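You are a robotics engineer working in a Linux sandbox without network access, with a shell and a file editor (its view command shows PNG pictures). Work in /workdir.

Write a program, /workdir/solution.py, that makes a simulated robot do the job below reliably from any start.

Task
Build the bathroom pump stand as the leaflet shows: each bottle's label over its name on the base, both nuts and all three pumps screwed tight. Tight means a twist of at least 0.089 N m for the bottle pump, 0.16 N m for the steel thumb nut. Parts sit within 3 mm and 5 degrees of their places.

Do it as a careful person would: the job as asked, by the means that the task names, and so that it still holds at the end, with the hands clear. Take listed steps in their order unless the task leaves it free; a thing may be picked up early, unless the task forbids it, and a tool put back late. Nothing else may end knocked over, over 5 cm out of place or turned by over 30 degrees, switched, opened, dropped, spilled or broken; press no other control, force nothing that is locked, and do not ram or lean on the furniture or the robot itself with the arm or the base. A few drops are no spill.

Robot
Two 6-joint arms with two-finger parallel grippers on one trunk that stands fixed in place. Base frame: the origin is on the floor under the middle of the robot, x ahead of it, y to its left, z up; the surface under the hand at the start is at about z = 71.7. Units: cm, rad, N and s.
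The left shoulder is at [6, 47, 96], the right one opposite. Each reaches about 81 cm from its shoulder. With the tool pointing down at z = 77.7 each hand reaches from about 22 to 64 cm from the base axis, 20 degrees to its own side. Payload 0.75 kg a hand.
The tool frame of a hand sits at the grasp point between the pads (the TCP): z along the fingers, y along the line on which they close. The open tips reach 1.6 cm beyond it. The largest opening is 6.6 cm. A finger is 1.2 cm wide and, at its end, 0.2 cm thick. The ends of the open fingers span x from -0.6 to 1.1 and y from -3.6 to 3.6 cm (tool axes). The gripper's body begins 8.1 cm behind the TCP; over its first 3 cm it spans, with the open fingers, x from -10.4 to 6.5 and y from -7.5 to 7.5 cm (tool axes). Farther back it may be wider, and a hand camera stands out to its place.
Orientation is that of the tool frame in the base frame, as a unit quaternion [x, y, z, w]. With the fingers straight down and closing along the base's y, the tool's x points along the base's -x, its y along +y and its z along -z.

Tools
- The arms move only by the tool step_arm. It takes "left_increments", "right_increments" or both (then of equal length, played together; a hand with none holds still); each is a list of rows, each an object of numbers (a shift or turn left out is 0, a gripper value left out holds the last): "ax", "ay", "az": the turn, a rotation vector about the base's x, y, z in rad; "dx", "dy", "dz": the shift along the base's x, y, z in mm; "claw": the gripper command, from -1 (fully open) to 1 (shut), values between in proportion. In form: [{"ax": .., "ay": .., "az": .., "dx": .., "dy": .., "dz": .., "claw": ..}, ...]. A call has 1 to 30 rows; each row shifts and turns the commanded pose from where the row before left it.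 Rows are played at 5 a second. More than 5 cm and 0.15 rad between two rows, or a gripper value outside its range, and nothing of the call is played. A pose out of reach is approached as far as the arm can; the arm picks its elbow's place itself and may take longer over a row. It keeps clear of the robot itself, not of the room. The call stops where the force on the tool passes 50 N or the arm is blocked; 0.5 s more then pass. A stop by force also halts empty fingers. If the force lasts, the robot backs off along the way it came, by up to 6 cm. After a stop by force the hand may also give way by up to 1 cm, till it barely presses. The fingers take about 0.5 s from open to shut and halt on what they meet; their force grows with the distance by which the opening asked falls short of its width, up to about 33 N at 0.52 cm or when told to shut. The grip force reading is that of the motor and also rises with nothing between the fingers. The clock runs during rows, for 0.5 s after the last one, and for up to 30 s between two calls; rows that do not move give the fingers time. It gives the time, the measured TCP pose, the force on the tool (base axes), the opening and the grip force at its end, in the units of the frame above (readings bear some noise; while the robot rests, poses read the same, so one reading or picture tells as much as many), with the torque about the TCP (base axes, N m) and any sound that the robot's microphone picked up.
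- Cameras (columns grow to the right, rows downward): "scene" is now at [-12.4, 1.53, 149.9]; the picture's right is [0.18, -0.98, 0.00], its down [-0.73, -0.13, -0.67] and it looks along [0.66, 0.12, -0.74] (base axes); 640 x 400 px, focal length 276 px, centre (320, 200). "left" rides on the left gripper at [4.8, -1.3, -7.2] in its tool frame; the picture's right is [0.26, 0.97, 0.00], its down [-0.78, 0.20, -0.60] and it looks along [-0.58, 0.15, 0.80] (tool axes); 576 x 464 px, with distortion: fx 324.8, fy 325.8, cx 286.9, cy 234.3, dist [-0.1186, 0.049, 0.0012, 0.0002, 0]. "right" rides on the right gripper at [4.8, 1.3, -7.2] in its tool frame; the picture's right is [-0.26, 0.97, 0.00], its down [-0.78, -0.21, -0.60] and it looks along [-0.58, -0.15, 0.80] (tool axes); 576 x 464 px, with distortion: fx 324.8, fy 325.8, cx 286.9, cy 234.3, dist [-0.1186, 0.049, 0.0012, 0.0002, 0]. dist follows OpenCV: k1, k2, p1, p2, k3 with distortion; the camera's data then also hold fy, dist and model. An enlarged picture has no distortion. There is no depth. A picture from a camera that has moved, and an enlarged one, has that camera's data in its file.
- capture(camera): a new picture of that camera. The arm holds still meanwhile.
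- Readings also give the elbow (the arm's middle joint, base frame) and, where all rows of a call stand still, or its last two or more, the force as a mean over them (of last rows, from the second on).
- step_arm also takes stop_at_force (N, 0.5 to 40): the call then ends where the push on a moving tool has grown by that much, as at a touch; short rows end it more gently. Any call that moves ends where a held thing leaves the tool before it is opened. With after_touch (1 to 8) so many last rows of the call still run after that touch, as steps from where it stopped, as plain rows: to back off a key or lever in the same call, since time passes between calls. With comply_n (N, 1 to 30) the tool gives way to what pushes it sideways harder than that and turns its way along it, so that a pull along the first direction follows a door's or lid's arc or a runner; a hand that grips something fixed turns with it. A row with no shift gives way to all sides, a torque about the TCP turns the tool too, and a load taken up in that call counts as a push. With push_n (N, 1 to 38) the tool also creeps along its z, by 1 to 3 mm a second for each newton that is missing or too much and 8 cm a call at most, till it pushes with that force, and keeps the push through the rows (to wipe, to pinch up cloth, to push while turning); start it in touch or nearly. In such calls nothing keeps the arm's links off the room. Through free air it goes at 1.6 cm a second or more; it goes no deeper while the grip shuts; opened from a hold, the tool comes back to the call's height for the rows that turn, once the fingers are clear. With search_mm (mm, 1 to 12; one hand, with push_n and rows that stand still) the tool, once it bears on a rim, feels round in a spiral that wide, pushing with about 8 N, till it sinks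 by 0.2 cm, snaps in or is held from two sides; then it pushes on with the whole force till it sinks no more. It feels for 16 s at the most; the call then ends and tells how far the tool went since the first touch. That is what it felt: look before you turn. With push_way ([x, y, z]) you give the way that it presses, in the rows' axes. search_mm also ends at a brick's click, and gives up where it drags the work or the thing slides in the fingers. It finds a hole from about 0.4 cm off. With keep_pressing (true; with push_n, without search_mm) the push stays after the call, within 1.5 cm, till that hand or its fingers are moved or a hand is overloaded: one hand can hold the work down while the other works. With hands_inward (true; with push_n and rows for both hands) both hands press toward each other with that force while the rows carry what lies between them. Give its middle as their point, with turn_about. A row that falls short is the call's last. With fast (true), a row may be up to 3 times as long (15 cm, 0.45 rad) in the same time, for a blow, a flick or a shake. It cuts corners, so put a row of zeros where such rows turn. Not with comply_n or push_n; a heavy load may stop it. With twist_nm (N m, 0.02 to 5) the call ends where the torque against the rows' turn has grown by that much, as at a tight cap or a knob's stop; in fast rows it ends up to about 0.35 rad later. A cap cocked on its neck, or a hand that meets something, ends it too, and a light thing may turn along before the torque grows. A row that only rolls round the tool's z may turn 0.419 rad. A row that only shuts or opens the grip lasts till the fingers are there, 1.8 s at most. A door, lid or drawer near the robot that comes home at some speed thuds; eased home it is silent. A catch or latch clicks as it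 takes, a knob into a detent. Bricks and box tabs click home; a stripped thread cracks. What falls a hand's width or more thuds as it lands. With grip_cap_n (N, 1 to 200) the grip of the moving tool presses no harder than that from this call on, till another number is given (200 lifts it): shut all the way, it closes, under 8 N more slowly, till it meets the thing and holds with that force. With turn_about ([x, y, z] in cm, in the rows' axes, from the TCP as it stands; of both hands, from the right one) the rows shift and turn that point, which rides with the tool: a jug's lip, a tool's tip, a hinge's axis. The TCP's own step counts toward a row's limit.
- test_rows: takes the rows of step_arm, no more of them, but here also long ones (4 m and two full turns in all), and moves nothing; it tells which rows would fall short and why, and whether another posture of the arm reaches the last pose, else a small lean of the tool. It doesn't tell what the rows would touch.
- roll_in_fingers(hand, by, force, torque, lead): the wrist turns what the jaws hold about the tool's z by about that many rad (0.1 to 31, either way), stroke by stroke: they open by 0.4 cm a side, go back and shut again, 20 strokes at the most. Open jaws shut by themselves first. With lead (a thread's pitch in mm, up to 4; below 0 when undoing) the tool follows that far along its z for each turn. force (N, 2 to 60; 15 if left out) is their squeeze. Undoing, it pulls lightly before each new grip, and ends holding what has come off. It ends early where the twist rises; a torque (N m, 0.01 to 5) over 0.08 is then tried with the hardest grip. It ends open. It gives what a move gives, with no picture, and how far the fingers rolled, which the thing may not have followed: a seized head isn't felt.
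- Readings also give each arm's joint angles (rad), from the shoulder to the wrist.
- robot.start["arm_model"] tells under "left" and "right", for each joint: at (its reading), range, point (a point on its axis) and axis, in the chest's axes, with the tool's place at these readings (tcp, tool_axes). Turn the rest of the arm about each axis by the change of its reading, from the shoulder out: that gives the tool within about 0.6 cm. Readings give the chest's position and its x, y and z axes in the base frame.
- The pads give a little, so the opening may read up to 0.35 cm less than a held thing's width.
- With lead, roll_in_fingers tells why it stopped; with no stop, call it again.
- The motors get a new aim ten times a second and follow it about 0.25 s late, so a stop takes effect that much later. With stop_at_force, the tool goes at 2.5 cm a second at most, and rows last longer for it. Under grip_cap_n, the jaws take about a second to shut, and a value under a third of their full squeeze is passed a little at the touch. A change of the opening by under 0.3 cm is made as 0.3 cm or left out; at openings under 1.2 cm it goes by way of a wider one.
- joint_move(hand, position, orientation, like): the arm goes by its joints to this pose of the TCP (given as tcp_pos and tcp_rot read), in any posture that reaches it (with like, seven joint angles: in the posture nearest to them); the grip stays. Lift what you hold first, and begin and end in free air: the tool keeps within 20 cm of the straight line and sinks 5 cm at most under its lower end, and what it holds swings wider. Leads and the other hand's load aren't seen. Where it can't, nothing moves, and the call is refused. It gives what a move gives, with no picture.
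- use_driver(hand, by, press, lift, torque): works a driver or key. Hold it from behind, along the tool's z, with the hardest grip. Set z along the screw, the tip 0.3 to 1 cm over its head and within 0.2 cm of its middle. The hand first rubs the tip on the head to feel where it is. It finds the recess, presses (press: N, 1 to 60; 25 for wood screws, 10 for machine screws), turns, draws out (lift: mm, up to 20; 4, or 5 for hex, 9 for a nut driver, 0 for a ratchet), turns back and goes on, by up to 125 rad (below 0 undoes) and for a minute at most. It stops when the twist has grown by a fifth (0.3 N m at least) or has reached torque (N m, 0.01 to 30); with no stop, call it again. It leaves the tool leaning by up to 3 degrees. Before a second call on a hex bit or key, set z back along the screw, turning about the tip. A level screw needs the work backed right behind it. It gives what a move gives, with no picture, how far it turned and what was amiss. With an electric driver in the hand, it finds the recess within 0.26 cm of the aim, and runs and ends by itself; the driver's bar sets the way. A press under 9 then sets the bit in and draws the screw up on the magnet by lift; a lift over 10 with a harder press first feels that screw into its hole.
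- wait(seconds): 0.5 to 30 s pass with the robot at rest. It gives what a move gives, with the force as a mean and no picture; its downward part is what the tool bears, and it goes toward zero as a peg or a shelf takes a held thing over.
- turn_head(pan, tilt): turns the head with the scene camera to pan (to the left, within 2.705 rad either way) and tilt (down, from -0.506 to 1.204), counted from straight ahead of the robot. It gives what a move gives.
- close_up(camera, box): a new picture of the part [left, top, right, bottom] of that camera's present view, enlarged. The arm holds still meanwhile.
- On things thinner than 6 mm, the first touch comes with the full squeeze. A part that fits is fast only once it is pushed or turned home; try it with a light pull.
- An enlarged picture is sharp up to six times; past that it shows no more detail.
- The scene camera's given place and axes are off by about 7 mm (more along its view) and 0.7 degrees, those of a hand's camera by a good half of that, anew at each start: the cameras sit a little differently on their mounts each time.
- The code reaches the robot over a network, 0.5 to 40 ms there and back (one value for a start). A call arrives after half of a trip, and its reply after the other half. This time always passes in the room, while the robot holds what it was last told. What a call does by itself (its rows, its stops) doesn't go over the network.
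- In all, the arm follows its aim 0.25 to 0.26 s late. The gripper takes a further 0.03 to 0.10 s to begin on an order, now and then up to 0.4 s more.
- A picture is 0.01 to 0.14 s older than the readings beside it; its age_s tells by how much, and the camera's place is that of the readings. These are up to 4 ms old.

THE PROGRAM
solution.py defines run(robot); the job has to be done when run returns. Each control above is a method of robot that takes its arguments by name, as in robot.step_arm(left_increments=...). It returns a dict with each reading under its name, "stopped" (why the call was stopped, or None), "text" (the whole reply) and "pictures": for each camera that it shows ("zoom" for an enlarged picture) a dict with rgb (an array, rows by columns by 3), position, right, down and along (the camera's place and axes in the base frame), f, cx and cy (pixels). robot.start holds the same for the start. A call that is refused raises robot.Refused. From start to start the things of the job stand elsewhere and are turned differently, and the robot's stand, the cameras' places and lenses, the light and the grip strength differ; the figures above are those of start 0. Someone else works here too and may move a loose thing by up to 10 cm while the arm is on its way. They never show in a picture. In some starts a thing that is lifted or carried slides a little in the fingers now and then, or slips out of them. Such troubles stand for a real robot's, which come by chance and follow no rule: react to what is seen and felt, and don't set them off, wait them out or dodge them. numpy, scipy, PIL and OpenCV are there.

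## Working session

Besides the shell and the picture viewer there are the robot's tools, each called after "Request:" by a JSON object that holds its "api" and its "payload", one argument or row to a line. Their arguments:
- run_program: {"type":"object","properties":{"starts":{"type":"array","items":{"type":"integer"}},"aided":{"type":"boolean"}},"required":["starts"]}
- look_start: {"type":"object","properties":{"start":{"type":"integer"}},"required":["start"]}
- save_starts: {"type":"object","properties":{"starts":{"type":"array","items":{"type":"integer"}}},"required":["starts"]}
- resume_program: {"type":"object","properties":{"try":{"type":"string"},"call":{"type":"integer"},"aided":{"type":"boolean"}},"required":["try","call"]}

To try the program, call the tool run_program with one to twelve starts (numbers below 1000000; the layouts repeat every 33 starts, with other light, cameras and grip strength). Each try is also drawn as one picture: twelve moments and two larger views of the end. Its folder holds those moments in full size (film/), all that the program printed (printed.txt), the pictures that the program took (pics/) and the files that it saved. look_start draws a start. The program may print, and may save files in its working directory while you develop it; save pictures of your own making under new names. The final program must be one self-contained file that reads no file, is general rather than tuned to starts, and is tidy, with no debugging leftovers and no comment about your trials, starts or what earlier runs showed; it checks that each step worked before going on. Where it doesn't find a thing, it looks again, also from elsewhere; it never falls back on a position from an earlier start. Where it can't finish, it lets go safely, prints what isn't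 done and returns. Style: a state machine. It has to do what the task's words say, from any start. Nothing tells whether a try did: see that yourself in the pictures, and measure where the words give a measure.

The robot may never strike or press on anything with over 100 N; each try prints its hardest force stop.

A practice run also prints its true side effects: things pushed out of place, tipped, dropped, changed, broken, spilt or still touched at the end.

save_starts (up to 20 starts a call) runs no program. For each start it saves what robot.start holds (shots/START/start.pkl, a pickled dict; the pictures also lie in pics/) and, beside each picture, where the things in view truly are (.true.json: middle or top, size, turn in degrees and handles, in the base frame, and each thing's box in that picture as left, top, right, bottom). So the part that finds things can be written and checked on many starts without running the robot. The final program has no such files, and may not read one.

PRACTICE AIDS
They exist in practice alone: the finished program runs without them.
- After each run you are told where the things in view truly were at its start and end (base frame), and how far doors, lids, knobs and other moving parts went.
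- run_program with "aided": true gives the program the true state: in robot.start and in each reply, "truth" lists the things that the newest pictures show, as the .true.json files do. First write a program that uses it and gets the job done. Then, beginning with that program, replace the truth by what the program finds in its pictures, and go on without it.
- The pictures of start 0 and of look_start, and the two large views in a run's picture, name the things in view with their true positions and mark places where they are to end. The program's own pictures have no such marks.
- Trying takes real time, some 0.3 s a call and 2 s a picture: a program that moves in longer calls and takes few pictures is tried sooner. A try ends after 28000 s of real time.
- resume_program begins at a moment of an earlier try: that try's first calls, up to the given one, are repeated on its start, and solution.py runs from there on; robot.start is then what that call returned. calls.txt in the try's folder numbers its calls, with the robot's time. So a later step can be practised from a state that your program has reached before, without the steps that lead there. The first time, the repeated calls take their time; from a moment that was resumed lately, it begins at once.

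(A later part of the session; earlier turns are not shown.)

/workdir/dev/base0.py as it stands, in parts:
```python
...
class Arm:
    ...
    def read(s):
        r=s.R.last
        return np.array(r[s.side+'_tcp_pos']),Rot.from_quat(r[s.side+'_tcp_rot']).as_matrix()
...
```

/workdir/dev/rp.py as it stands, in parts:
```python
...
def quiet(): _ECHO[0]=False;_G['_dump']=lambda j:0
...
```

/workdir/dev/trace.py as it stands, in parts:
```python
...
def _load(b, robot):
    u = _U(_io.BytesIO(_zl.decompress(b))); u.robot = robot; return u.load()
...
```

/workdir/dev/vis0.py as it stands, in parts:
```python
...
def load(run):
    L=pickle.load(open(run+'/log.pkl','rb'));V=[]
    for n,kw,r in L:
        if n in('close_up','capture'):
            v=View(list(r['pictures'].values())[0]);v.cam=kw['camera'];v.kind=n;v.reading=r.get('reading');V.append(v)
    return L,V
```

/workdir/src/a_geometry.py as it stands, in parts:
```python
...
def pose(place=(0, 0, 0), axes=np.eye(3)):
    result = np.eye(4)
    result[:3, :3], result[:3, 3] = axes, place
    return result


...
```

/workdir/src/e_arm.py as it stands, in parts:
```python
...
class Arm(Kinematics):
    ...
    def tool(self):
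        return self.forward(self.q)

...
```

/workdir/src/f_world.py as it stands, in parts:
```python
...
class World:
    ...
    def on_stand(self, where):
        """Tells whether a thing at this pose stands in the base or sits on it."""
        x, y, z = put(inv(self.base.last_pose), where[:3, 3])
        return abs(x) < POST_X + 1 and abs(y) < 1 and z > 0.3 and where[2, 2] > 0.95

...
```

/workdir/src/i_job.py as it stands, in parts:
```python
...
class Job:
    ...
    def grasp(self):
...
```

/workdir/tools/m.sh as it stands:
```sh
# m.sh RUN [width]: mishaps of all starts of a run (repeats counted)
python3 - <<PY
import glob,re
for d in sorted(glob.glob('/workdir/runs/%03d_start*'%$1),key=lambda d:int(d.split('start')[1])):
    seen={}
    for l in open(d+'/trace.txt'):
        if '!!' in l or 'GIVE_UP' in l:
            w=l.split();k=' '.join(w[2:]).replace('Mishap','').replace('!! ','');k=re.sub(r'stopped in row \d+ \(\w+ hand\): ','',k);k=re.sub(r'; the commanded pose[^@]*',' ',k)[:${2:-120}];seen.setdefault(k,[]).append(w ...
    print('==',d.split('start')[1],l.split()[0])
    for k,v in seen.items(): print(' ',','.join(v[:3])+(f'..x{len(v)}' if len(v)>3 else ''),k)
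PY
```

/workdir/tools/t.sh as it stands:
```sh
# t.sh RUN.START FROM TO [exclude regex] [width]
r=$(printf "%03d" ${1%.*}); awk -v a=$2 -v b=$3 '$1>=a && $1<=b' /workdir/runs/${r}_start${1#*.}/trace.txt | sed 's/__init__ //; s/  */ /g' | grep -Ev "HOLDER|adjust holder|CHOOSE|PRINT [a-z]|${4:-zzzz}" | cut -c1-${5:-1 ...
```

```bash
cd /workdir; ls runs/058_start409; sh tools/m.sh 58; sh tools/t.sh 58.409 1150 1200 'fit<_fit_m' 190 | head -90
```

```text
calls.txt
film
film.png
log.pkl
pics
printed.txt
snaps.pkl
solution.py
trace.txt
1152 1243 EXAMINE holder
1156 1247 find leaflet(65,2) holder(46,-22) base(32,4) 
1156 1247 find leaflet(65,2) holder(46,-22) base(32,4) 
1156 1247 examine holder (45.72,-21.79,72.34 y100.1 t0.4) ERR[ 0.1 -0.02 -0.11] y-80 t0 w0.00 frontTrue 
1156 1247 INSPECT holder
1163 1253 fit<fitted> q0.61 n438 d[-0.00 0.00 0.00|-0.0 0.0 0.0] 
1163 1253 fit<fitted> q0.32 n515 d[-0.00 -0.03 0.00|0.0 0.0 0.0] 
1163 1253 fit<fitted> q0.34 n504 d[-0.00 0.02 0.00|0.0 0.0 0.0] 
1163 1253 fit<fitted> q0.46 n413 d[-0.37 0.04 0.00|-0.0 0.0 0.0] 
1163 1253 fit<fitted> q0.61 n438 d[0.70 -0.02 0.00|-0.0 0.0 -0.0] 
1163 1253 find leaflet(65,2) holder(46,-22) base(32,4) 
1163 1253 find leaflet(65,2) holder(46,-22) base(32,4) 
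1164 1253 fit_mounted body (6.20,0.01,0.80 y-1.5 t0.4) TRUE z0.8 y-1 t0 
1164 1253 fit_mounted conditioner None TRUE z0.8 y-1 t0 
1164 1253 fit_mounted shampoo (-6.24,0.00,0.80 y-0.6 t0.0) TRUE z0.8 y-1 t0 
1164 1253 fit_mounted plate (0.18,0.02,11.98 y-179.7 t0.7) TRUE z12.0 y0 t0 
1164 1253 fit_mounted nut0 (11.60,-0.03,12.58 y-13.8 t0.6) TRUE z12.5 y46 t0 
1164 1253 fit_mounted nut1 (-11.58,-0.02,12.53 y-9.8 t0.9) TRUE z12.5 y148 t0 
1164 1253 fit_mounted pump0 (6.32,0.00,12.96 y-0.7 t0.8) TRUE z12.9 y-1 t0 
1164 1253 fit_mounted pump1 (0.04,-0.04,12.81 y1.1 t1.6) TRUE z12.9 y1 t0 
1164 1253 fit_mounted pump2 (-6.28,-0.02,12.92 y1.3 t0.9) TRUE z12.9 y1 t0 
1164 1253 EXAMINE conditioner
1168 1262 fit_mounted conditioner (-0.05,-0.00,0.80 y5.6 t0.0) TRUE z0.8 y-1 t0 
1168 1262 fit<_read_label> LABELLED_BOTTLE q0.66 n125 d[-0.02 0.02 -0.02|0.1 0.1 -0.4] 
1168 1262 fit<_read_label> LABELLED_BOTTLE q0.65 n123 d[0.01 0.03 -0.04|0.2 -0.0 2.8] 
1168 1262 fit<_read_label> LABELLED_BOTTLE q0.50 n123 d[-0.06 0.00 0.01|-0.1 0.1 -0.8] 
1168 1262 find leaflet(65,2) holder(46,-22) base(32,4) conditioner(32,4) 
1168 1262 find leaflet(65,2) holder(46,-22) base(32,4) conditioner(32,4) 
1168 1262 examine conditioner (32.42,4.12,73.18 y-86.6 t0.1) ERR[ 0.12 0.01 -0.02] y-93 t0 w0.26 frontTrue 
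1168 1262 route nut0 aside r w2.4 t0 o2.2 c2.3 @32,-8 -> r w2.4 t0 o2.2 c0.2 @33,-24 
1168 1262 GRASP nut0
1172 1274 fit<adjust> NUT q0.94 n67 d[0.03 0.06 0.00|0.0 -0.0 0.0] 
1172 1274 fit<adjust> NUT q0.00 n0 d[0.00 0.00 0.00|0.0 0.0 0.0] 
1172 1274 adjust nut0 True (32.10,-7.48,85.01 y-105.6 t0.0) ERR[ 0.1 -0.08 0.11] y-46 t0 
1173 1275 steer 0 steps, miss d[0.00 -0.01 0.06|0.0 -0.1 0.0] 
1174 1276 steer 0 steps, miss d[-0.01 -0.07 0.10|0.0 -0.1 0.0] 
1175 1278 set_opening right 0.0 -> 2.38 grip33.1 
1176 1280 CARRY nut0
1177 1280 fit<fitted> NUT q0.93 n67 d[0.02 0.00 0.16|-0.3 0.1 -0.0] 
1177 1280 see_load (31.81,-7.90,86.32 y-105.7 t2.7) ERR[ 0.12 -0.07 0.12] y-46 t3 open2.38 
1179 1284 !! CARRY nut0 Mishap('stopped in row 10 (right hand): the force on the tool passed its limit at 78 N (the readings are from after the stop); the commanded pose is now the measured 
1179 1284 RECOVER nut0
1185 1284 fit<fitted> q0.13 n426 d[0.05 -0.09 -0.00|0.0 0.0 -1.3] 
1185 1284 fit<fitted> q0.19 n490 d[0.05 -0.23 0.00|0.0 0.0 -0.8] 
1185 1284 fit<fitted> q0.17 n462 d[0.12 -0.11 0.00|-0.0 -0.0 0.3] 
1185 1284 fit<fitted> q0.17 n404 d[-0.14 0.19 -0.00|-0.0 0.0 1.1] 
1185 1284 fit<fitted> q0.16 n487 d[0.09 -0.02 0.00|0.0 0.0 0.1] 
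1185 1284 fit<fitted> q0.30 n559 d[0.21 0.14 0.00|-0.0 0.0 -0.5] 
1185 1284 fit<fitted> q0.24 n552 d[0.12 0.05 0.00|0.0 -0.0 0.4] 
1185 1284 fit<fitted> q0.26 n564 d[0.03 -0.22 -0.00|0.0 0.0 -0.5] 
1185 1284 fit<fitted> q0.17 n546 d[0.06 0.12 -0.00|0.0 0.0 -1.5] 
1185 1284 find leaflet(65,2) holder(46,-22) base? conditioner(32,4) cpu6
1185 1284 find leaflet(65,2) holder(46,-22) base? conditioner(32,4) cpu6
1185 1284 PUT_BACK nut0
1187 1301 RELEASE nut0
1190 1304 EXAMINE nut0
1194 1308 fit_mounted nut0 (11.35,0.25,12.48 y-13.8 t0.8) TRUE z12.5 y41 t0 
1194 1308 find leaflet(65,2) holder(46,-22) base? conditioner(32,4) nut0(32,-7) 
1194 1308 find leaflet(65,2) holder(46,-22) base? conditioner(32,4) nut0(32,-7) 
1194 1308 examine nut0 (32.34,-7.30,84.89 y-105.6 t0.8) ERR[ 0.14 -0.09 -0.01] y-56 t0 w0.00 frontTrue 
1194 1308 !! EXAMINE nut0 ValueError('matmul: Input operand 0 does not have enough dimensions (has 0, gufunc core with signature (n?,k),(k,m?)->(n?,m?) requires 1)') @ mount<examine
1194 1308 !! CRASH Traceback (most recent call last):Traceback (most recent call last):
  File "<stdin>", line 7, in <module>
IndexError: list index out of range
```

```bash
cd /workdir && sed -n 110,664p src/h_eyes.py
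```

```text
        return 0.04
    z, radii = (NUT_TOP, (0.6, 0.9)) if where[2, 2] > 0 else (0, (0.5, 0.6))
    end, hole = (np.log(np.reshape(view.look_up(put(where, points), others), (-1, 3)).sum(1) + 30) for points in
                 (np.vstack([disc_corners(0, 0, z, radius) for radius in radii]), disc_corners(0, 0, z, 0.1, 4)))
    if len(end) < 4:
        return -0.25
    depth = np.median(end) - hole.mean() if len(hole) else 0.3
    return 0.3 * np.mean(np.abs(end - np.median(end)) < 0.12) + 0.25 * np.clip(depth, 0, 0.8) - 0.34


def fallen_nuts(shape, rests, charts, count):
    """Candidates for a nut that has fallen over, sought finely wherever something is like a nut."""
    zones = [(where[:2, 3] - 2.5, where[:2, 3] + 2.5)
             for score, where in candidates(shape, [EYE], charts, count) if score > 0.7]
    return [found for zone in zones
            for found in candidates(shape, rests, [FineChart(c.view, zone, c.table, c.solids) for c in charts], 2)]


def merit(kind, fit, views, others):
    """A fit's quality, with what the shades of a small part add to it or take from it."""
    likeness = {"pump": pump_likeness, "nut": nut_likeness}.get(kind.name)
    return fit.quality + (max(likeness(fit.pose, view, others) for view in views) if likeness else 0)


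def spout_evidence(where, view, others):
    """How much a view speaks for, or against, the straight edges of a pump's spout at this pose."""
    axis = put(where, spaced((0, -1.2, SPOUT_Z), (0, -2.7, SPOUT_Z), 0.1))
    across = np.cross(where[:3, 1], unit(view.eye - axis[0]))
    tip = put(where, (0, 0.35 - SPOUT_END, SPOUT_Z)) + np.outer(np.linspace(-0.2, 0.2, 5), unit(across))
    total, others = 0, others + [PUMP_BODY.solid.at(where)]
    for line, outward, weight in ((axis, unit(across), 1), (axis, -unit(across), 1), (tip, -where[:3, 1], 0.5)):
        shown = view.shows(line + 0.4 * outward, others)
        if shown.sum() > 2:
            points = line[shown, None] + np.outer(np.arange(0.2, 0.57, 0.04), outward)
            strip = np.log(view.sample(view.project(points)) + 20)
            rise = strip[:, 2:] - strip[:, :-2]
            sharpness = norm(rise.mean(0), axis=1).max() / (norm(rise.std(0), axis=1).mean() + 0.03)
            total += weight * shown.mean() * norm(across) * (sharpness - 1.5) / (sharpness + 0.75)
    return total


def spout_turn(where, views, others, trust=0.0):
    """The pump's pose turned about its axis to where the views show the spout; trust speaks for no turn."""
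    return where @ turn_z(max(np.arange(-52, 53) * 0.06, key=lambda angle: trust * np.exp(-30 * angle ** 2)
                              + sum(spout_evidence(where @ turn_z(angle), view, others) for view in views)))


class Eyes:
    """Takes pictures, and keeps the world up to date with what they show."""

    def __init__(self, rig, world, driver):
        self.rig, self.world, self.driver, self.planner = rig, world, driver, driver.planner
        self.lenses = rig.robot.start["pictures"]
        self.scene_reading, self.scene_error = camera_pose(self.lenses["scene"]), EYE
        self.overview, self.refuted, self.stand_seen, self.drift = None, [], None, None

    def turn_head(self, tilt):
        self.rig.call("turn_head", pan=0.0, tilt=tilt)
        self.scene_reading = camera_pose(self.rig.call("capture", camera="scene")["pictures"]["scene"])

    def _enlarge(self, name, middle, share):
        size = np.array(self.lenses[name]["rgb"].shape[1::-1])
        low = np.clip(middle - share * size / 2, 0, (1 - share) * size)
        box = np.r_[low, np.minimum(low + share * size, size)].tolist()
        return self.rig.call("close_up", camera=name, box=box)["pictures"]["zoom"]

    def _picture(self, name, camera, points, margin):
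        """A picture that shows these points as large as is of use."""
        whole = View(self.lenses[name], camera)
        pixels, scale = np.clip(whole.project(points), 0, whole.size), whole.f / norm(points.mean(0) - whole.eye)
        share = ((np.ptp(pixels, axis=0) + 2 * margin * scale) / whole.size).max()
        return self._enlarge(name, (pixels.min(0) + pixels.max(0)) / 2, min(1.0, max(share, scale / 45, 1 / 6)))

    def _arms(self):
        """The arms' solids, which hide things from the scene camera."""
        return [solid for arm in self.rig.arms for solid in
                arm.parts(arm.q, arm.opening) + [FOREARM_SOLID.at(arm.frames(arm.q)[0] @ turn_y(0.2))]]

    def hand(self, arm, points, margin=2.5):
        camera = arm.camera(arm.q)
        return View(self._picture(arm.side, camera, points, margin), camera, arm.parts(arm.q, arm.opening)[:1])

    def scene(self, points, margin=2.5):
        camera = self.scene_reading @ self.scene_error
        return View(self._picture("scene", camera, points, margin), camera, self._arms())

    def survey(self):
        """One fine picture of the whole table, put together from enlarged parts."""
        whole = View(self.lenses["scene"], self.scene_reading @ self.scene_error)
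        pixels = whole.project(box_corners((*ZONE[0], self.world.table), (*ZONE[1], self.world.table + 14)))
        low, high = np.clip([pixels.min(0), pixels.max(0)], 0, whole.size)
        share = whole.f / 900
        tile = share * whole.size
        columns, rows = (spaced([a + t / 2], [b - t / 2], 0.85 * t)[:, 0] for a, b, t in zip(low, high, tile))
        parts = [self._enlarge("scene", np.array([x, y]), share) for y in rows for x in columns]
        self.overview = View(stitch(parts), whole.camera, self._arms())
        return self.overview

    def look_at(self, points, distance, others, wish, arms=None, margin=2.5, room=3.0):
        """Brings a hand's camera to where it sees these points; gives its view, or None."""
        for arm in arms or sorted(self.rig.arms, key=lambda a: norm(a.shoulder - points.mean(0))):
            q = self.planner.viewpoint(arm, points, distance, others, wish, room)
            if q is not None:
                self.driver.travel(arm, q)
                return self.hand(arm, points, margin)
        return None

    def _search(self, thing, rests, views, zone, count=8, demand=1.0):
        """Fits the thing wherever the views suggest it; gives the credible poses, the best first."""
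        kind, world = thing.kind, self.world
        shape, members = world.stand() if thing is world.base else (kind.sketch, [thing])
        others = world.solids(*members, *(world.mounted if thing is world.base else []))
        rivals = [t for t in world.things if t.solid and t not in members and t.slot is None
                  and {t.kind.name, kind.name} != {"nut", "pump"}]
        twins, found = [t for t in rivals if t.kind is kind and thing in world.pumps], []
        blocks = [t.solid for t in rivals] + ([world.rest] if world.rest and thing in world.nuts else [])
        charts = [Chart(view, zone, world.table, others) for view in views]
        fits = [(score, Fit(shape, where, views, kind.spread(where), 0.5, others))
                for pattern in ([shape] if thing is world.base else kind.patterns)
                for score, where in (fallen_nuts if rests is NUT_FALLEN else candidates)(pattern, rests, charts, count)]
        for rank, (score, fit) in enumerate(sorted(fits, key=lambda pair: -pair[0] - pair[1].quality)):
            if (rank < 4 or thing in world.nuts) and fit.quality > 0.2:
                fit = refitted(fit, shape, views, kind.spread(fit.pose), others)
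            shown = fit.count / max(1, sum(len(shape.outline(fit.pose, view.camera)[0]) for view in views))
            solid, worth = shape.solid.at(fit.pose), merit(kind, fit, views, others)
            if (worth > demand * kind.quality + 0.2 * max(0, 0.7 - shown) and shown > 0.3
                    and not any(solid.clashes(block) for block in blocks)
                    and not any(solid.hides(t.solid.cores, views[0].eye).mean() > 0.45 for t in twins)
                    and self._is_new(thing, fit.pose, self.refuted)):
                found.append((score + worth, fit.pose))
        return [where for _, where in sorted(found, key=lambda pair: -pair[0])]

    def _is_new(self, thing, where, refuted=()):
        """Tells whether a pose is neither that of a like thing nor one that has been refuted, twice if it is large."""
        def count(places):
            return sum(kind is thing.kind and norm((where - other)[:3, 2:]) < 1.5 for kind, other in places)

        world = self.world
        taken = [(t.kind, t.pose) for t in world.parts if t.solid and t is not thing]
        if world.plate.solid:
            taken += [(KINDS["nut"], world.plate.pose @ shift(x, 0, -0.9)) for x in world.pockets]
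        return not count(taken) and count(refuted) < (1 if thing in world.nuts + world.pumps else 2)

    def refute(self, thing):
        """Loses a thing, and for a while doesn't take anything in that place for it."""
        self.refuted.append((thing.kind, thing.pose))
        thing.lose()

    def _adopt(self, thing, where):
        """Takes a newly found pose. Nothing sinks into what bears it, and no end changes places with its like."""
        world = self.world
        if thing.last_pose is not None and thing in (world.base, world.holder):
            where = max((where, where @ turn_z(PI)), key=lambda m: np.sum(m[:3, :3] * thing.last_pose[:3, :3]))
        if thing in world.nuts + world.pumps:
            where = shift(z=max(world.table - 0.1 - thing.kind.sketch.solid.at(where).low[2], 0)) @ where
        if thing is world.plate and abs(where[2, 3] - world.table - REST_HEIGHT) < 0.6:
            where = shift(z=max(world.table + REST_HEIGHT - 0.1 - where[2, 3], 0)) @ where
            if not (thing.moves and world.rest):
                world.rest = REST.solid.at(where @ shift(z=-REST_HEIGHT))
        if thing is world.base:
            where = self.stand_seen = levelled(where)
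            world.move(thing, where)
        thing.set_pose(where)

    def find(self, view, things, zone=ZONE):
        """Searches a view for those of these things that are lost; at last a weak likeness does for large ones."""
        small = [t for t in self.world.pumps + self.world.nuts if t in things]
        large = [t for t in things if t not in small]
        fallen = [t for t in things if t.moves or np.mean(t.unexplored) < 0.7]
        for group, demand, sought in ((0, 1, large), (1, 1, large), (0, 0.8, large), (0, 1, small), (1, 1, small),
                                      (2, 1, fallen)):
            failed, lost = set(), [t for t in sought if t.pose is None and group < len(t.kind.rests)]
            while any(t.kind not in failed for t in lost):
                thing = next(t for t in lost if t.kind not in failed)
                found = self._search(thing, thing.kind.rests[group], [view], zone, demand=demand)
                lost.remove(thing)
                if found:
                    self._adopt(thing, found[0])
                    failed.clear()
                else:
                    failed.add(thing.kind)
                    lost.append(thing)

    def _find_on_stand(self):
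        """Looks in the free slots for each lost part that has been handled."""
        world = self.world
        lost = [t for t in world.parts if t.pose is None and t.moves]
        views = lost and [self.scene(FINISHED_STAND.at(world.base.pose).points, 1.5)]
        for thing in lost:
            for slot in {round(slot[0, 3]): slot for slot in world.slots(thing)[0][::-1]}.values():
                seen = self._fit_mounted(thing, world.base.pose @ slot, views)
                if seen is None and thing.twisted > 2 * PI:
                    seen = world.base.pose @ slot
                if seen is not None and self._is_new(thing, seen, self.refuted):
                    thing.set_pose(seen)
                    break

    def review(self):
        """Looks over the table: drops what is no longer there, finds what is lost, notes where it is bare."""
        world, view = self.world, self.survey()
        if world.base.solid and not self._track_stand(view):
            world.base.lose()
        self.find(view, [world.base])
        held = [arm.load.thing for arm in self.rig.arms if arm.load]
        for thing in [t for t in [world.holder, world.leaflet] + world.loose if t.solid and t not in held]:
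            shape = thing.kind.sketch
            fit = Fit(shape, thing.pose, [view], (0.4, 0.4, 0.1, 0.02, 0.02, 0.03), 0.7, world.solids(thing))
            if fit.count > 0.5 * len(shape.outline(thing.pose, view.camera)[0]):
                if fit.quality < 0.6 * thing.kind.quality or norm(difference(fit.pose, thing.pose)) > 1.0:
                    thing.lose()
        if world.base.solid:
            self._find_on_stand()
        self.find(view, world.things)
        points = world.grid + UP * world.table
        shown = view.shows(points, world.solids())
        world.unseen = np.where(world.shrunk(view.shows(points + UP, world.solids())).ravel(), 0.05, 1.0)
        if world.base.solid:
            tints = view.look_up(points[shown]) + 1
            tints /= tints.sum(1, keepdims=True)
            near = norm(points[shown] - world.base.pose[:3, 3], axis=1).argsort()[:250]
            world.bare[shown] |= norm(tints - np.median(tints[near], 0), axis=1) < 0.025

    def explore(self, thing):
        """Looks with a hand's camera where a lost thing is most likely to be hidden."""
        world = self.world
        points, solids = world.grid + UP * (world.table + 1), world.solids()
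        outside = np.min([solid.distance(points) for solid in solids], 0) > 0.3
        in_reach = np.min([norm(points - arm.shoulder, axis=1) for arm in self.rig.arms], 0) < 76
        weight = world.unseen * thing.unexplored * outside * in_reach
        anchor = world.holder.last_pose if thing.last_pose is None and thing in world.pumps else thing.last_pose
        if anchor is not None:
            weight *= 0.1 + np.exp(-norm(points - anchor[:3, 3], axis=1) / 12)
        heaps = cv2.GaussianBlur(weight.reshape(world.grid_shape), (0, 0), 2.5).ravel()
        middle = points[(heaps * weight ** 0.2).argmax()]
        apart = norm(points - middle, axis=1)
        wanted = (apart < 9) & (weight > 0.3 * weight[apart < 9].max())
        thing.unexplored = thing.unexplored * np.where(wanted, 0.4, 1)
        view = self.look_at(points[wanted], 33, solids, lambda toward, _: 2 * (1 - toward[..., 2]), margin=12)
        if view:
            self.find(view, world.things, (middle[:2] - 20, middle[:2] + 20))
            for lost in [t for t in world.things if t.pose is None]:
                lost.unexplored = lost.unexplored * np.where(view.shows(points, solids, 40) & (apart < 16), 0.15, 1)

    def _locate(self, thing, views):
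        """Finds the exact pose of a thing that is near where it was thought; tells whether it is there."""
        kind, others, on_stand = thing.kind, self.world.solids(thing), self.world.on_stand(thing.pose)
        seen = self._fit_mounted(thing, thing.pose, views) if on_stand else None
< truncated lines 248-301 >
...              cost = cost + 7 * np.clip(1 - apart / 0.7, 0, 1)
            return cost - sum(1.5 * (toward @ face[:3, 1] < -0.4) for face in faces)

        while len(views) < (5 if faces else 2):
            points = thing.solid.points[::len(thing.solid.points) // 40]
            view = self.look_at(points, thing.kind.distance, world.solids(thing), wish)
            views += [view] if view else []
            if (len(views) > 1 or not view) and not self._locate(thing, views or [self.scene(points)]):
                self.refute(thing)
                return
            if len(views) > 1 and thing in world.bottles:
                faces = self._read_label(thing, views)
            if not view:
                break
        thing.examined, thing.unexplored = True, 1.0
        if world.holder.solid and thing is not world.holder:
            self.adjust(world.holder, views, (0.4, 0.4, 0.2, 0.003, 0.003, 0.02), 60)
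        for view in views[:2]:
            self.find(view, world.nuts + world.pumps, (thing.solid.low[:2] - 6, thing.solid.high[:2] + 6))

    def adjust(self, thing, views, spread, least=15):
        """Corrects a thing's pose a little; tells False if it should show in these views and doesn't."""
        others = self.world.solids(thing)
        fit = Fit(thing.shape, thing.pose, views, spread, 0.5, others)
        if thing in self.world.nuts:
            sight, sink = fit.pose[:3, 3] - views[0].eye, self.world.table - NUT.solid.at(fit.pose).low[2]
            on_table = Fit(NUT, pose(sink / sight[2] * sight) @ fit.pose, views, spread, 0.5, others)
            fit = on_table if on_table.quality > fit.quality + 0.1 and on_table.count > 0.8 * fit.count else fit
        if fit.count >= least and fit.quality > 0.8 * thing.kind.quality:
            self._adopt(thing, fit.pose)
            return True
        return fit.count < least

    def _track_stand(self, view):
        """Follows the stand in a view of the scene camera; tells False if it should show and doesn't."""
        shape, members = self.world.stand()
        others, last = self.world.solids(*members), shift(z=self.world.table - self.stand_seen[2, 3]) @ self.stand_seen

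        def fitted(guess):
            return Fit(shape, guess, [view], (1, 1, 0.003, 1e-4, 1e-4, 0.08), 0.6, others)

        fit = fitted(last)
        if fit.count < 90:
            return True
        if fit.quality < 0.66:
            guesses = [last @ shift(x, y) for x, y in ((0.7, 0), (-0.7, 0), (0, 0.7), (0, -0.7))]
            if fit.quality < 0.5:
                chart = Chart(view, (last[:2, 3] - 7, last[:2, 3] + 7), self.world.table)
                rests = turned(pose(axes=last[:3, :3]) @ turn_z(-0.42), 0.87, 0.03)
                guesses += [where for _, where in candidates(shape, rests, [chart], 4)]
            fit = max([fit] + [fitted(guess) for guess in guesses], key=lambda f: f.quality + 0.03 * (f is fit))
        if fit.quality > 0.38:
            self._adopt(self.world.base, fit.pose)
        return fit.quality > 0.38

    def stand_stays(self, since):
        """Tells whether the scene camera still sees the stand at a pose in which it saw it before."""
        found = self._track_stand(self.scene(FINISHED_STAND.at(self.world.base.pose).points, 0.5))
        return found and norm(difference(self.stand_seen, since) * (1, 1, 1, 0, 0, POST_X)) < 0.35

    def see_stand(self, arm, spot):
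        """Finds where the stand is for this arm, above all at this spot; gives both cameras' views."""
        world, load = self.world, arm.load and arm.load.thing
        if load:
            world.move(load, arm.tool @ inv(arm.load.grasp.tool))
        if not (self.drift and self.drift.holds_for(arm)):
            self.drift = Drift(arm)
        points = FINISHED_STAND.at(world.base.pose).points
        far = self.scene(np.vstack([points, load.solid.points]) if load else points, 0.5)
        near = self.hand(arm, points, 20)
        if not self._track_stand(far):
            raise Mishap("the stand isn't where it was")
        seen, (shape, members) = self.stand_seen, world.stand()
        fit = Fit(shape, nudged(seen, self.drift.nudge), [near], (0.15, 0.15, 0.05, 0.002, 0.002, 0.006), 0.45,
                  world.solids(*members), spot)
        if fit.count > 15 and fit.quality > 0.5:
            self.drift.add(seen, fit, difference(fit.pose, seen), spot, (0.04, 0.04, 0.08, 0.01, 0.01, 0.004))
        if load:
            fit = self._fit_swing(arm, far, seen @ inv(nudged(seen, self.drift.nudge)), (0.2, 0.2, 0.04))
            if fit:
                self.drift.add(seen, fit, difference(load.pose, fit.pose), spot, (0.05, 0.05, 0.08, 0.03, 0.03, 0.004))
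        world.move(world.base, nudged(seen, self.drift.nudge))
        far.camera = world.base.pose @ inv(seen) @ far.camera
        return [near, far]

    def _fit_mounted(self, thing, guess, views):
        """The pose of a part that should be on the stand, or None if it isn't there."""
        others, spread = self.world.solids(thing), (0.15, 0.15, 0.3, 0.03, 0.03, 0.08)
        foot = shift(z=self.world.table - guess[2, 3]) @ levelled(guess)
        if thing in self.world.nuts:
            starts = [guess] + [foot @ shift(z=NUT_SEAT + rise) for rise in (0, NUT_TRAVEL / 2, NUT_TRAVEL)]
            fits = [Fit(NUT, start, views, spread, 0.4, others) for start in starts]
            guess = starts[np.argmax([f.quality + 0.08 * (f is fits[0]) for f in fits])]
        if thing in self.world.pumps:
            starts = [guess] + [foot @ shift(z=PUMP_SEAT + rise) for rise in (0, PUMP_TRAVEL)]
            starts += [foot @ turn @ shift(0, -0.2, SEAT + BOTTLE_TOP + 0.1) @ turn_x(0.12) @ turn.T
                       for turn in turned(EYE, 2 * PI, PI / 4)]
            fits = [Fit(PUMP_BODY, start, views, (*spread[:5], 0.001), 0.4, others) for start in starts]
            guess = spout_turn(max(fits, key=lambda f: f.quality + 0.05 * (f is fits[0])).pose, views, others, 0.6)
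        fit = Fit(thing.kind.shape, guess, views, spread, 0.3 if thing in self.world.pumps else 0.4, others)
        if fit.quality < thing.kind.quality and thing.kind.name in ASKEW:
            chart = Chart(views[-1], (guess[:2, 3] - 1.8, guess[:2, 3] + 1.8), self.world.table, others)
            upright = levelled(pose((0, 0, guess[2, 3] - self.world.table), guess[:3, :3]))
            starts = [found for local in ASKEW[thing.kind.name]
                      for found in candidates(thing.kind.patterns[0], [upright @ local], [chart], 1)]
            for _, start in sorted(starts, key=lambda pair: -pair[0])[:10]:
                other = Fit(thing.kind.shape, start, views, (0.5, 0.5, 0.1, 0.1, 0.1, 0.1), 0.5, others)
                fit = other if other.quality > max(fit.quality + 0.08, 0.9 * thing.kind.quality) else fit
        return fit.pose if fit.quality > 0.75 * thing.kind.quality else None

    def see_mounted(self, arm, thing):
        local = inv(self.world.base.pose) @ thing.pose
        views = self.see_stand(arm, thing.pose)
        return self._fit_mounted(thing, self.world.base.pose @ local, views)

    def misplaced(self):
        """The mounted parts that the scene camera doesn't find in their places."""
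        views = [self.scene(FINISHED_STAND.at(self.world.base.pose).points, 0.5)]
        seen = {thing: self._fit_mounted(thing, thing.pose, views) for thing in self.world.mounted}
        return [thing for thing, where in seen.items() if where is None or self.world.slot_at(thing, where) is None]

    def see_load(self, arm):
        """Finds how the thing in the hand sits in the fingers."""
        (thing, grasp, *_), tool = arm.load, arm.tool
        if not arm.holds:
            raise Mishap(f"the {thing.name} has left the fingers")
        self.world.move(thing, tool @ inv(grasp.tool))
        kind, others, pads = thing.kind, self.world.solids(thing), tool @ Driver.PADS
        view, best = self.hand(arm, thing.solid.points, 1.0), None

        def fitted(guess):
            return Fit(thing.shape, guess, [view], (0.3, 0.1, 0.3, 0.02, 0.06, 0.03), 0.5, others, pads)

        for slip, tilt in ((0, 0), (0.7, 0), (0, 0.15), (0, -0.15), (0.5, 0.3), (0.5, -0.3), (0, 0.5), (0, -0.5)):
            fit = fitted(shift(z=-slip) @ pads @ turn_y(tilt) @ inv(pads) @ thing.pose)
            if best is None or fit.quality > max(best.quality + 0.12, 0.9 * kind.quality):
                best = fit
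            if best.quality > kind.quality:
                break
        if kind.name == "bottle" and grasp.width < 3:
            best = max([best] + [fitted(best.pose @ turn_z(yaw)) for yaw in (-0.1, 0.1)],
                       key=lambda f: (f.quality - 0.5 + 0.03 * (f is best)) * f.count)
        if best.quality < 0.55 * kind.quality:
            raise Mishap(f"the {thing.name} sits oddly in the fingers")
        self._set_load(arm, best.pose)
        if thing in self.world.pumps:
            self._fit_swing(arm, self.scene(thing.solid.points), EYE, (0.4, 0.4, 0.3))

    def _set_load(self, arm, where):
        self.world.move(arm.load.thing, where)
        arm.load = arm.load._replace(grasp=arm.load.grasp._replace(tool=inv(where) @ arm.tool))

    def _fit_swing(self, arm, view, error, spread):
        """Fits the load in a view with this error, and notes how a long one has swung in the fingers; or None."""
        thing, pads = arm.load.thing, error @ arm.tool @ Driver.PADS
        long = thing in self.world.bottles + self.world.pumps
        pivot = pose(pads[:3, 3]) @ turn_z(heading(pads[:3, 1]))
        spread += (0.05, 0.012, 0.012) if long else (0.008, 0.008, 0.01)
        fits = [Fit(thing.shape, pivot @ turn_x(swing) @ inv(pivot) @ error @ thing.pose, [view], spread, 0.5,
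                    self.world.solids(thing), pivot) for swing in ((0, -0.05, 0.05) if long else (0,))]
        fit = max(fits, key=lambda f: f.quality + 0.04 * (f is fits[0]))
        if fit.count < (35 if long else 15) or fit.quality < 0.56:
            return None
        if long:
            swing, pads = difference(fit.pose, error @ thing.pose) * (0, 0, 0, 1, 1, 0), arm.tool @ Driver.PADS
            self._set_load(arm, nudged(pads, swing) @ inv(pads) @ thing.pose)
        return fit

    def _fit_base(self, view, guess=None):
        """Fits the base, near a guess or anywhere, in a view whose camera may be centimetres off; or None."""
        zone, rests, starts = ZONE, self.world.base.kind.rests[0], []
        if guess is not None:
            zone, starts = (guess[:2, 3] - 9, guess[:2, 3] + 9), [guess]
            rests = turned(pose(axes=guess[:3, :3]) @ turn_z(-0.21), 0.45, 0.03)
        for _, where in candidates(BASE, rests, [Chart(view, zone, self.world.table)], 3):
            starts += [pose(nearer * unit(view.eye - where[:3, 3])) @ where for nearer in (0, -2.2, 2.2)]
        fits = [Fit(BASE, start, [view], (3, 3, 3, 0.15, 0.15, 0.15), 1.1) for start in starts]
        return max((fit for fit in fits if fit.quality > 0.5), key=lambda fit: fit.quality, default=None)

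    def first_survey(self):
        """Finds the large things, on a table that is as high as the scene camera shows the base."""
        world, view = self.world, self.survey()
        for thing in world.things:
            thing.lose()
        fit = self._fit_base(view)
        if fit:
            world.table = fit.pose[2, 3]
            self._adopt(world.base, fit.pose)
        self.find(view, [world.leaflet, world.holder, world.base, world.plate] + world.bottles)

    def calibrate(self):
        """Finds the errors of arms and cameras from sights of the base; tells whether they agree."""
        world = self.world
        for arm in self.rig.arms:
            arm.set_errors(np.zeros(len(ERROR_SPREAD)))
        calibration, views = Calibration(self.rig.arms, levelled(world.base.pose)), []
        points, others = world.base.solid.points[::25], world.solids(world.base)

        def from_afar():
            view = self.scene(points, 3.5)
            view.screens += others
            return self._fit_base(view, world.base.pose)

        before = from_afar()
        for arm in self.rig.arms if before else []:
            postures = []

            def wish(toward, joints):
                apart = [norm((joints - q) * (1.5, 1, 1, 1.2, 1, 0.5), axis=-1) for q in postures]
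                return 6 * np.clip(0.68 - toward[..., 2], 0, 1) - 4 * np.min(apart + [0 * joints[..., 0] + 1.3], 0)

            while len(postures) < 12 and sum(sight[0] is arm for sight in calibration.sights) < 8:
                view = self.look_at(points, 36, others, wish, [arm], 5, 6)
                if not view:
                    return False
                postures.append(arm.q)
                fit = self._fit_base(view, calibration.base)
                if fit and fit.quality > 0.55:
                    calibration.sights.append(calibration.sight(arm, arm.reading, view, fit))
                    views.append((view, fit.pose))
                    calibration.update()
            self.driver.park(arm)
        after = len(views) >= 12 and np.median(norm(calibration.misfits(), axis=1)) < 4 and from_afar()
        sight = unit(world.base.pose[:3, 3] - self.overview.eye)
        if not after or norm(np.cross(sight, difference(after.pose, before.pose)[:3])) > 0.3:
            return False
        self._correct_scene(after, calibration.base)
        for thing in world.things:
            thing.lose()
        world.table, world.rest = calibration.base[2, 3], None
        self.stand_seen = calibration.base @ self._read_base(views)
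        world.base.set_pose(self.stand_seen)
        return True

    def _correct_scene(self, fit, truth):
        """Corrects the scene camera's pose so that what it saw as this fit lies at its true pose."""
        camera = self.scene_reading @ self.scene_error
        slope = lever(camera, pose(fit.pose[:3, 3]))
        weight = 0.1 * slope.T @ fit.information
        prior = np.diag(1 / np.square([0.7, 0.7, 0.9, 0.012, 0.012, 0.012]))
        change = np.linalg.solve(weight @ slope + prior, weight @ difference(truth, fit.pose))
        self.scene_error = inv(self.scene_reading) @ nudged(camera, change)

    def _read_base(self, views):
        """Reads the coloured names, which lie in the pockets' back halves; gives the turn to the base's front."""
        def tint(x, y):
            strip = spaced((x - 1.7, y, POCKET_FLOOR + 0.05), (x + 1.7, y, POCKET_FLOOR + 0.05), 0.3)
            return warmth([colour for view, where in views
                           for colour in view.look_up(put(where, strip), [BASE.solid.at(where)])] or [np.ones(3)])

        places = np.array([-POCKET_PITCH, 0, POCKET_PITCH])
        tints = {side: [tint(side * x, side * 1.5) for x in places] for side in (1, -1)}
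        side = max(tints, key=lambda key: np.ptp(tints[key]))
        self.world.pockets = list(places[np.argsort(tints[side])])
        return turn_z(0 if side == 1 else PI)
```

```bash
cd /workdir && sed -n 353,413p src/h_eyes.py; cat tools/m.sh; cat tools/ed.py; grep -n "def new" -A16 dev/trace.py | tail -45; tail -15 dev/trace.py
```

```text
    def _locate(self, thing, views):
        """Finds the exact pose of a thing that is near where it was thought; tells whether it is there."""
        kind, others, on_stand = thing.kind, self.world.solids(thing), self.world.on_stand(thing.pose)
        seen = self._fit_mounted(thing, thing.pose, views) if on_stand else None
        if seen is not None:
            thing.set_pose(seen)
            return True
        fits = [Fit(kind.sketch, thing.pose, views, LOOSE if on_stand else kind.spread(thing.pose), 0.8, others)]
        if kind.name == "nut":
            fits.append(Fit(NUT, fits[0].pose @ NUT_FLIPPED, views, kind.spread(thing.pose), 0.8, others))
        for rests in kind.rests:
            if max(min(fit.quality, merit(kind, fit, views, others)) for fit in fits) > max(kind.quality + 0.12, 0.75):
                break
            found = self._search(thing, rests, views[:2], (thing.pose[:2, 3] - 6, thing.pose[:2, 3] + 6), 4, 0.85)
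            found.sort(key=lambda where: norm(where[:3, 3] - thing.pose[:3, 3]) // 2.5)
            fits += [Fit(kind.sketch, where, views, kind.spread(where), 0.3, others) for where in found[:1]]
        fit = max(fits, key=lambda f: merit(kind, f, views, others))
        singly = (merit(kind, Fit(kind.sketch, fit.pose, [view], UPRIGHT, 0.4, others), [view], others)
                  for view in views)
        there = merit(kind, fit, views, others) > 0.85 * kind.quality or min(singly) > kind.quality
        if not there or not self._is_new(thing, fit.pose):
            return False
        if kind.name == "pump":
            fit = Fit(PUMP, spout_turn(fit.pose, views, others), views, LOOSE, 0.2, others)
        self._adopt(thing, fit.pose)
        return True

    def _read_label(self, bottle, views):
        """Turns the bottle's pose to its label; gives the faces that are still in question."""
        faces, others = [bottle.pose @ turn for turn in turned(EYE, 2 * PI, PI / 2)], self.world.solids(bottle)
        band = np.vstack([put(face, [(x, -BOTTLE_HALF, z) for x in (-1.2, 0, 1.2) for z in (9.3, 10.2)])
                          for face in faces])
        colours = [colour for view in views for colour in view.look_up(band, self.world.solids())]
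        bottle.warmth = warmth(colours) if colours else bottle.warmth
        readings = [[mark for mark in (lettering(view, face, others) for view in views) if mark is not None]
                    for face in faces]
        marks = np.array([np.mean(reading) if reading else np.nan for reading in readings])
        open_faces = [face for face, mark in zip(faces, marks) if not mark < 0.025]
        if np.nan_to_num(marks).max() > 0.045 or not np.isnan(marks).any():
            open_faces = [faces[np.nanargmax(marks)]]
        bottle.set_pose(open_faces[0])
        bottle.front_known = len(open_faces) == 1
        if bottle.front_known:
            fits = [Fit(bottle.shape, bottle.pose @ turn_z(yaw), views, bottle.kind.spread(bottle.pose), 0.3, others)
                    for yaw in (0, -0.08, 0.08)]
            bottle.set_pose(max(fits, key=lambda fit: fit.quality).pose)
        return [] if bottle.front_known else open_faces

    def examine(self, thing):
        """Looks at a thing closely from two or more sides, and loses it if it isn't there."""
        world, views = self.world, []
        faces = [thing.pose @ turn for turn in turned(EYE, 2 * PI, PI / 2)] if thing in world.bottles else []

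        def wish(toward, _):
            cost = 1.5 * np.abs(toward[..., 2] - 0.85)
            for earlier in views:
                apart = norm(toward - unit(earlier.eye - thing.solid.points.mean(0)), axis=-1)
                cost = cost + 7 * np.clip(1 - apart / 0.7, 0, 1)
            return cost - sum(1.5 * (toward @ face[:3, 1] < -0.4) for face in faces)

        while len(views) < (5 if faces else 2):
# m.sh RUN [width]: mishaps of all starts of a run (repeats counted)
python3 - <<PY
import glob,re
for d in sorted(glob.glob('/workdir/runs/%03d_start*'%$1),key=lambda d:int(d.split('start')[1])):
    seen={}
    for l in open(d+'/trace.txt'):
        if '!!' in l or 'GIVE_UP' in l:
            w=l.split();k=' '.join(w[2:]).replace('Mishap','').replace('!! ','');k=re.sub(r'stopped in row \d+ \(\w+ hand\): ','',k);k=re.sub(r'; the commanded pose[^@]*',' ',k)[:${2:-120}];seen.setdefault(k,[]).append(w[0])
    print('==',d.split('start')[1],l.split()[0])
    for k,v in seen.items(): print(' ',','.join(v[:3])+(f'..x{len(v)}' if len(v)>3 else ''),k)
PY
import re
def sub(f,old,new,count=1):
    import glob
    p=glob.glob(f'/workdir/src/{f}_*.py')[0] if len(f)==1 else '/workdir/'+f;s=open(p).read()
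    assert s.count(old)>=1,('missing',f,old[:80]); assert count==0 or s.count(old)==count,('ambiguous',f,old[:80],s.count(old))
    open(p,'w').write(s.replace(old,new))
def setdef(f,name,new):
    """replaces def/class `name` (any indentation) up to the next thing of the same or lower indentation"""
    import glob
    p=glob.glob(f'/workdir/src/{f}_*.py')[0];L=open(p).read().split('\n')
    hits=[i for i,l in enumerate(L) if re.match(r'\s*(def|class) '+name+r'\b',l)];assert len(hits)==1,(name,hits);i=hits[0];ind=len(L[i])-len(L[i].lstrip())
    j=i+1
    while j<len(L) and (not L[j].strip() or len(L[j])-len(L[j].lstrip())>ind): j+=1
    while not L[j-1].strip(): j-=1
    new=new.strip('\n').split('\n') if new.strip() else []
    if not new: j+=1+(ind==0)
    open(p,'w').write('\n'.join(L[:i]+new+L[j:]))
69:    def new(*a, **k):
70-        t0 = _time.process_time(); memo = before(*a, **k) if before else None
71-        r = old(*a, **k)
72-        if after:
73-            try: s = after(r, memo, *a, **k)
74-            except Exception as e: s = 'hookfail ' + repr(e)
75-            dt = _time.process_time() - t0
76-            if s: _log(' ' + name.strip('_').replace('init', ''), s, f'cpu{dt:.0f}' if dt > 3 else '')
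77-        return r
78-    setattr(cls, name, new)
79-_SH = {id(v): k for k, v in _G.items() if isinstance(v, Shape)}
80-def _fit(r, m, f, shape, guess, views, *a, **k):
81-    who = _sys._getframe(2).f_code.co_name
82-    if who not in ('_search', 'refitted', '<listcomp>', '<genexpr>', 'review') and shape is not HOLDER: return f'fit<{who}> {_SH.get(id(shape), "")} q{f.quality:.2f} n{f.count} {_ds(f.pose, guess)}'
83-_hook(Fit, '__init__', _fit)
84-def _world(*a, **k): return ' '.join(f'{_nm(t)}' + ('?' if t.pose is None else f'({t.pose[0,3]:.0f},{t.pose[1,3]:.0f})') for t in _JOB[0].world.things if t.slot is None)
85-_hook(Eyes, 'find', _world)
--
112:    def new(job):
113-        rec = _REC[0]
114-        if _STOP and _STOP(job, name, rec): raise _Halt()
115-        if rec and not _ECHO[0]: _SNAPS.append((rec.n, name, _dump(job)))
116-        _log(name, _nm(job.thing)); t0 = _time.process_time()
117-        try: return old(job)
118-        except Exception as e:
119-            _log('!!', name, _nm(job.thing), repr(e)[:200], '@', '<'.join(f.name for f in _tb.extract_tb(e.__traceback__)[:0:-1] if f.name != 'new')); raise
120-    setattr(Job, name.lower(), new)
121-for _s in State:
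122-    if _s.name != 'END': _state(_s.name)
123-def run(robot):
124-    rec = _REC[0] = _Rec(robot); t0 = _time.process_time(); say = print
125-    _G['print'] = lambda *a: _log('PRINT', *a)
126-    try:
127-        if 'SNAP' in _G:
128-            rec.n, name, blob = _pk.loads(_zl.decompress(_b64.b64decode(SNAP)))
    _G['print'] = lambda *a: _log('PRINT', *a)
    try:
        if 'SNAP' in _G:
            rec.n, name, blob = _pk.loads(_zl.decompress(_b64.b64decode(SNAP)))
            job = _JOB[0] = _load(blob, rec)
            if 'PATCH' in _G: name = PATCH(job) or name
            job.run(State[name])
        else:
            job = _JOB[0] = Job(rec); job.run()
    except _Halt: _log('HALT')
    except BaseException: _log('!! CRASH', _tb.format_exc()); say(_tb.format_exc()[-700:])
    finally:
        _G['print'] = say
        open('trace.txt', 'w').write('\n'.join(_OUT) + '\n'); _pk.dump((rec.start, rec.log), open('log.pkl', 'wb')); _pk.dump(_SNAPS, open('snaps.pkl', 'wb'))
        say(f'calls {rec.n} clock {rec.clock:.0f} cpu {_time.process_time() - t0:.0f} mishaps {sum("!!" in l for l in _OUT)}', _OUT[-1][12:300])
```

```bash
cd /workdir && cat > /tmp/a.py <<'E'
exec(open('/workdir/dev/rp.py').read())
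quiet()
import collections
R=collections.defaultdict(list)
for run in sorted(glob.glob('/workdir/runs/05[4568]_start*')):
    S=pickle.load(open(run+'/snaps.pkl','rb'))
    for k,(n,name,b) in enumerate(S):
        if name=='CARRY' and S[k-1][1]=='GRASP':
            class Rb:
                Refused=Exception
                start=None
            job=_load(b,Rb())
            arm=job.pick.arm
            top=pose(job.pick.loaded_way[-1])@arm.load.origin@arm.load.grasp.tool
            R[job.thing.kind.name,bool(job.world.on_stand(arm.load.origin))].append((round(top[2,3]-arm.tool[2,3],2),run[-12:],n))
for k,v in R.items():
    v.sort();print(k,len(v),v[0][0],v[len(v)//2][0],v[-3:])
E
python3 /tmp/a.py
```

```text
('bottle', False) 151 -0.7 0.04 [(np.float64(0.31), '056_start382', 169), (np.float64(0.32), '056_start382', 104), (np.float64(0.4), '058_start427', 196)]
('plate', False) 49 -0.53 0.16 [(np.float64(0.52), '056_start392', 264), (np.float64(0.63), '056_start393', 238), (np.float64(0.65), '058_start423', 247)]
('pump', False) 211 -0.34 0.01 [(np.float64(0.36), '055_start371', 585), (np.float64(0.41), '056_start382', 880), (np.float64(0.47), '054_start331', 833)]
('nut', False) 105 -0.31 0.03 [(np.float64(0.28), '058_start414', 516), (np.float64(0.31), '054_start337', 419), (np.float64(0.36), '055_start371', 419)]
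('holder', False) 40 -0.15 0.34 [(np.float64(0.69), '055_start374', 1003), (np.float64(0.72), '056_start388', 970), (np.float64(1.05), '054_start337', 912)]
('nut', True) 1 2.04 2.04 [(np.float64(2.04), '058_start409', 1176)]
```

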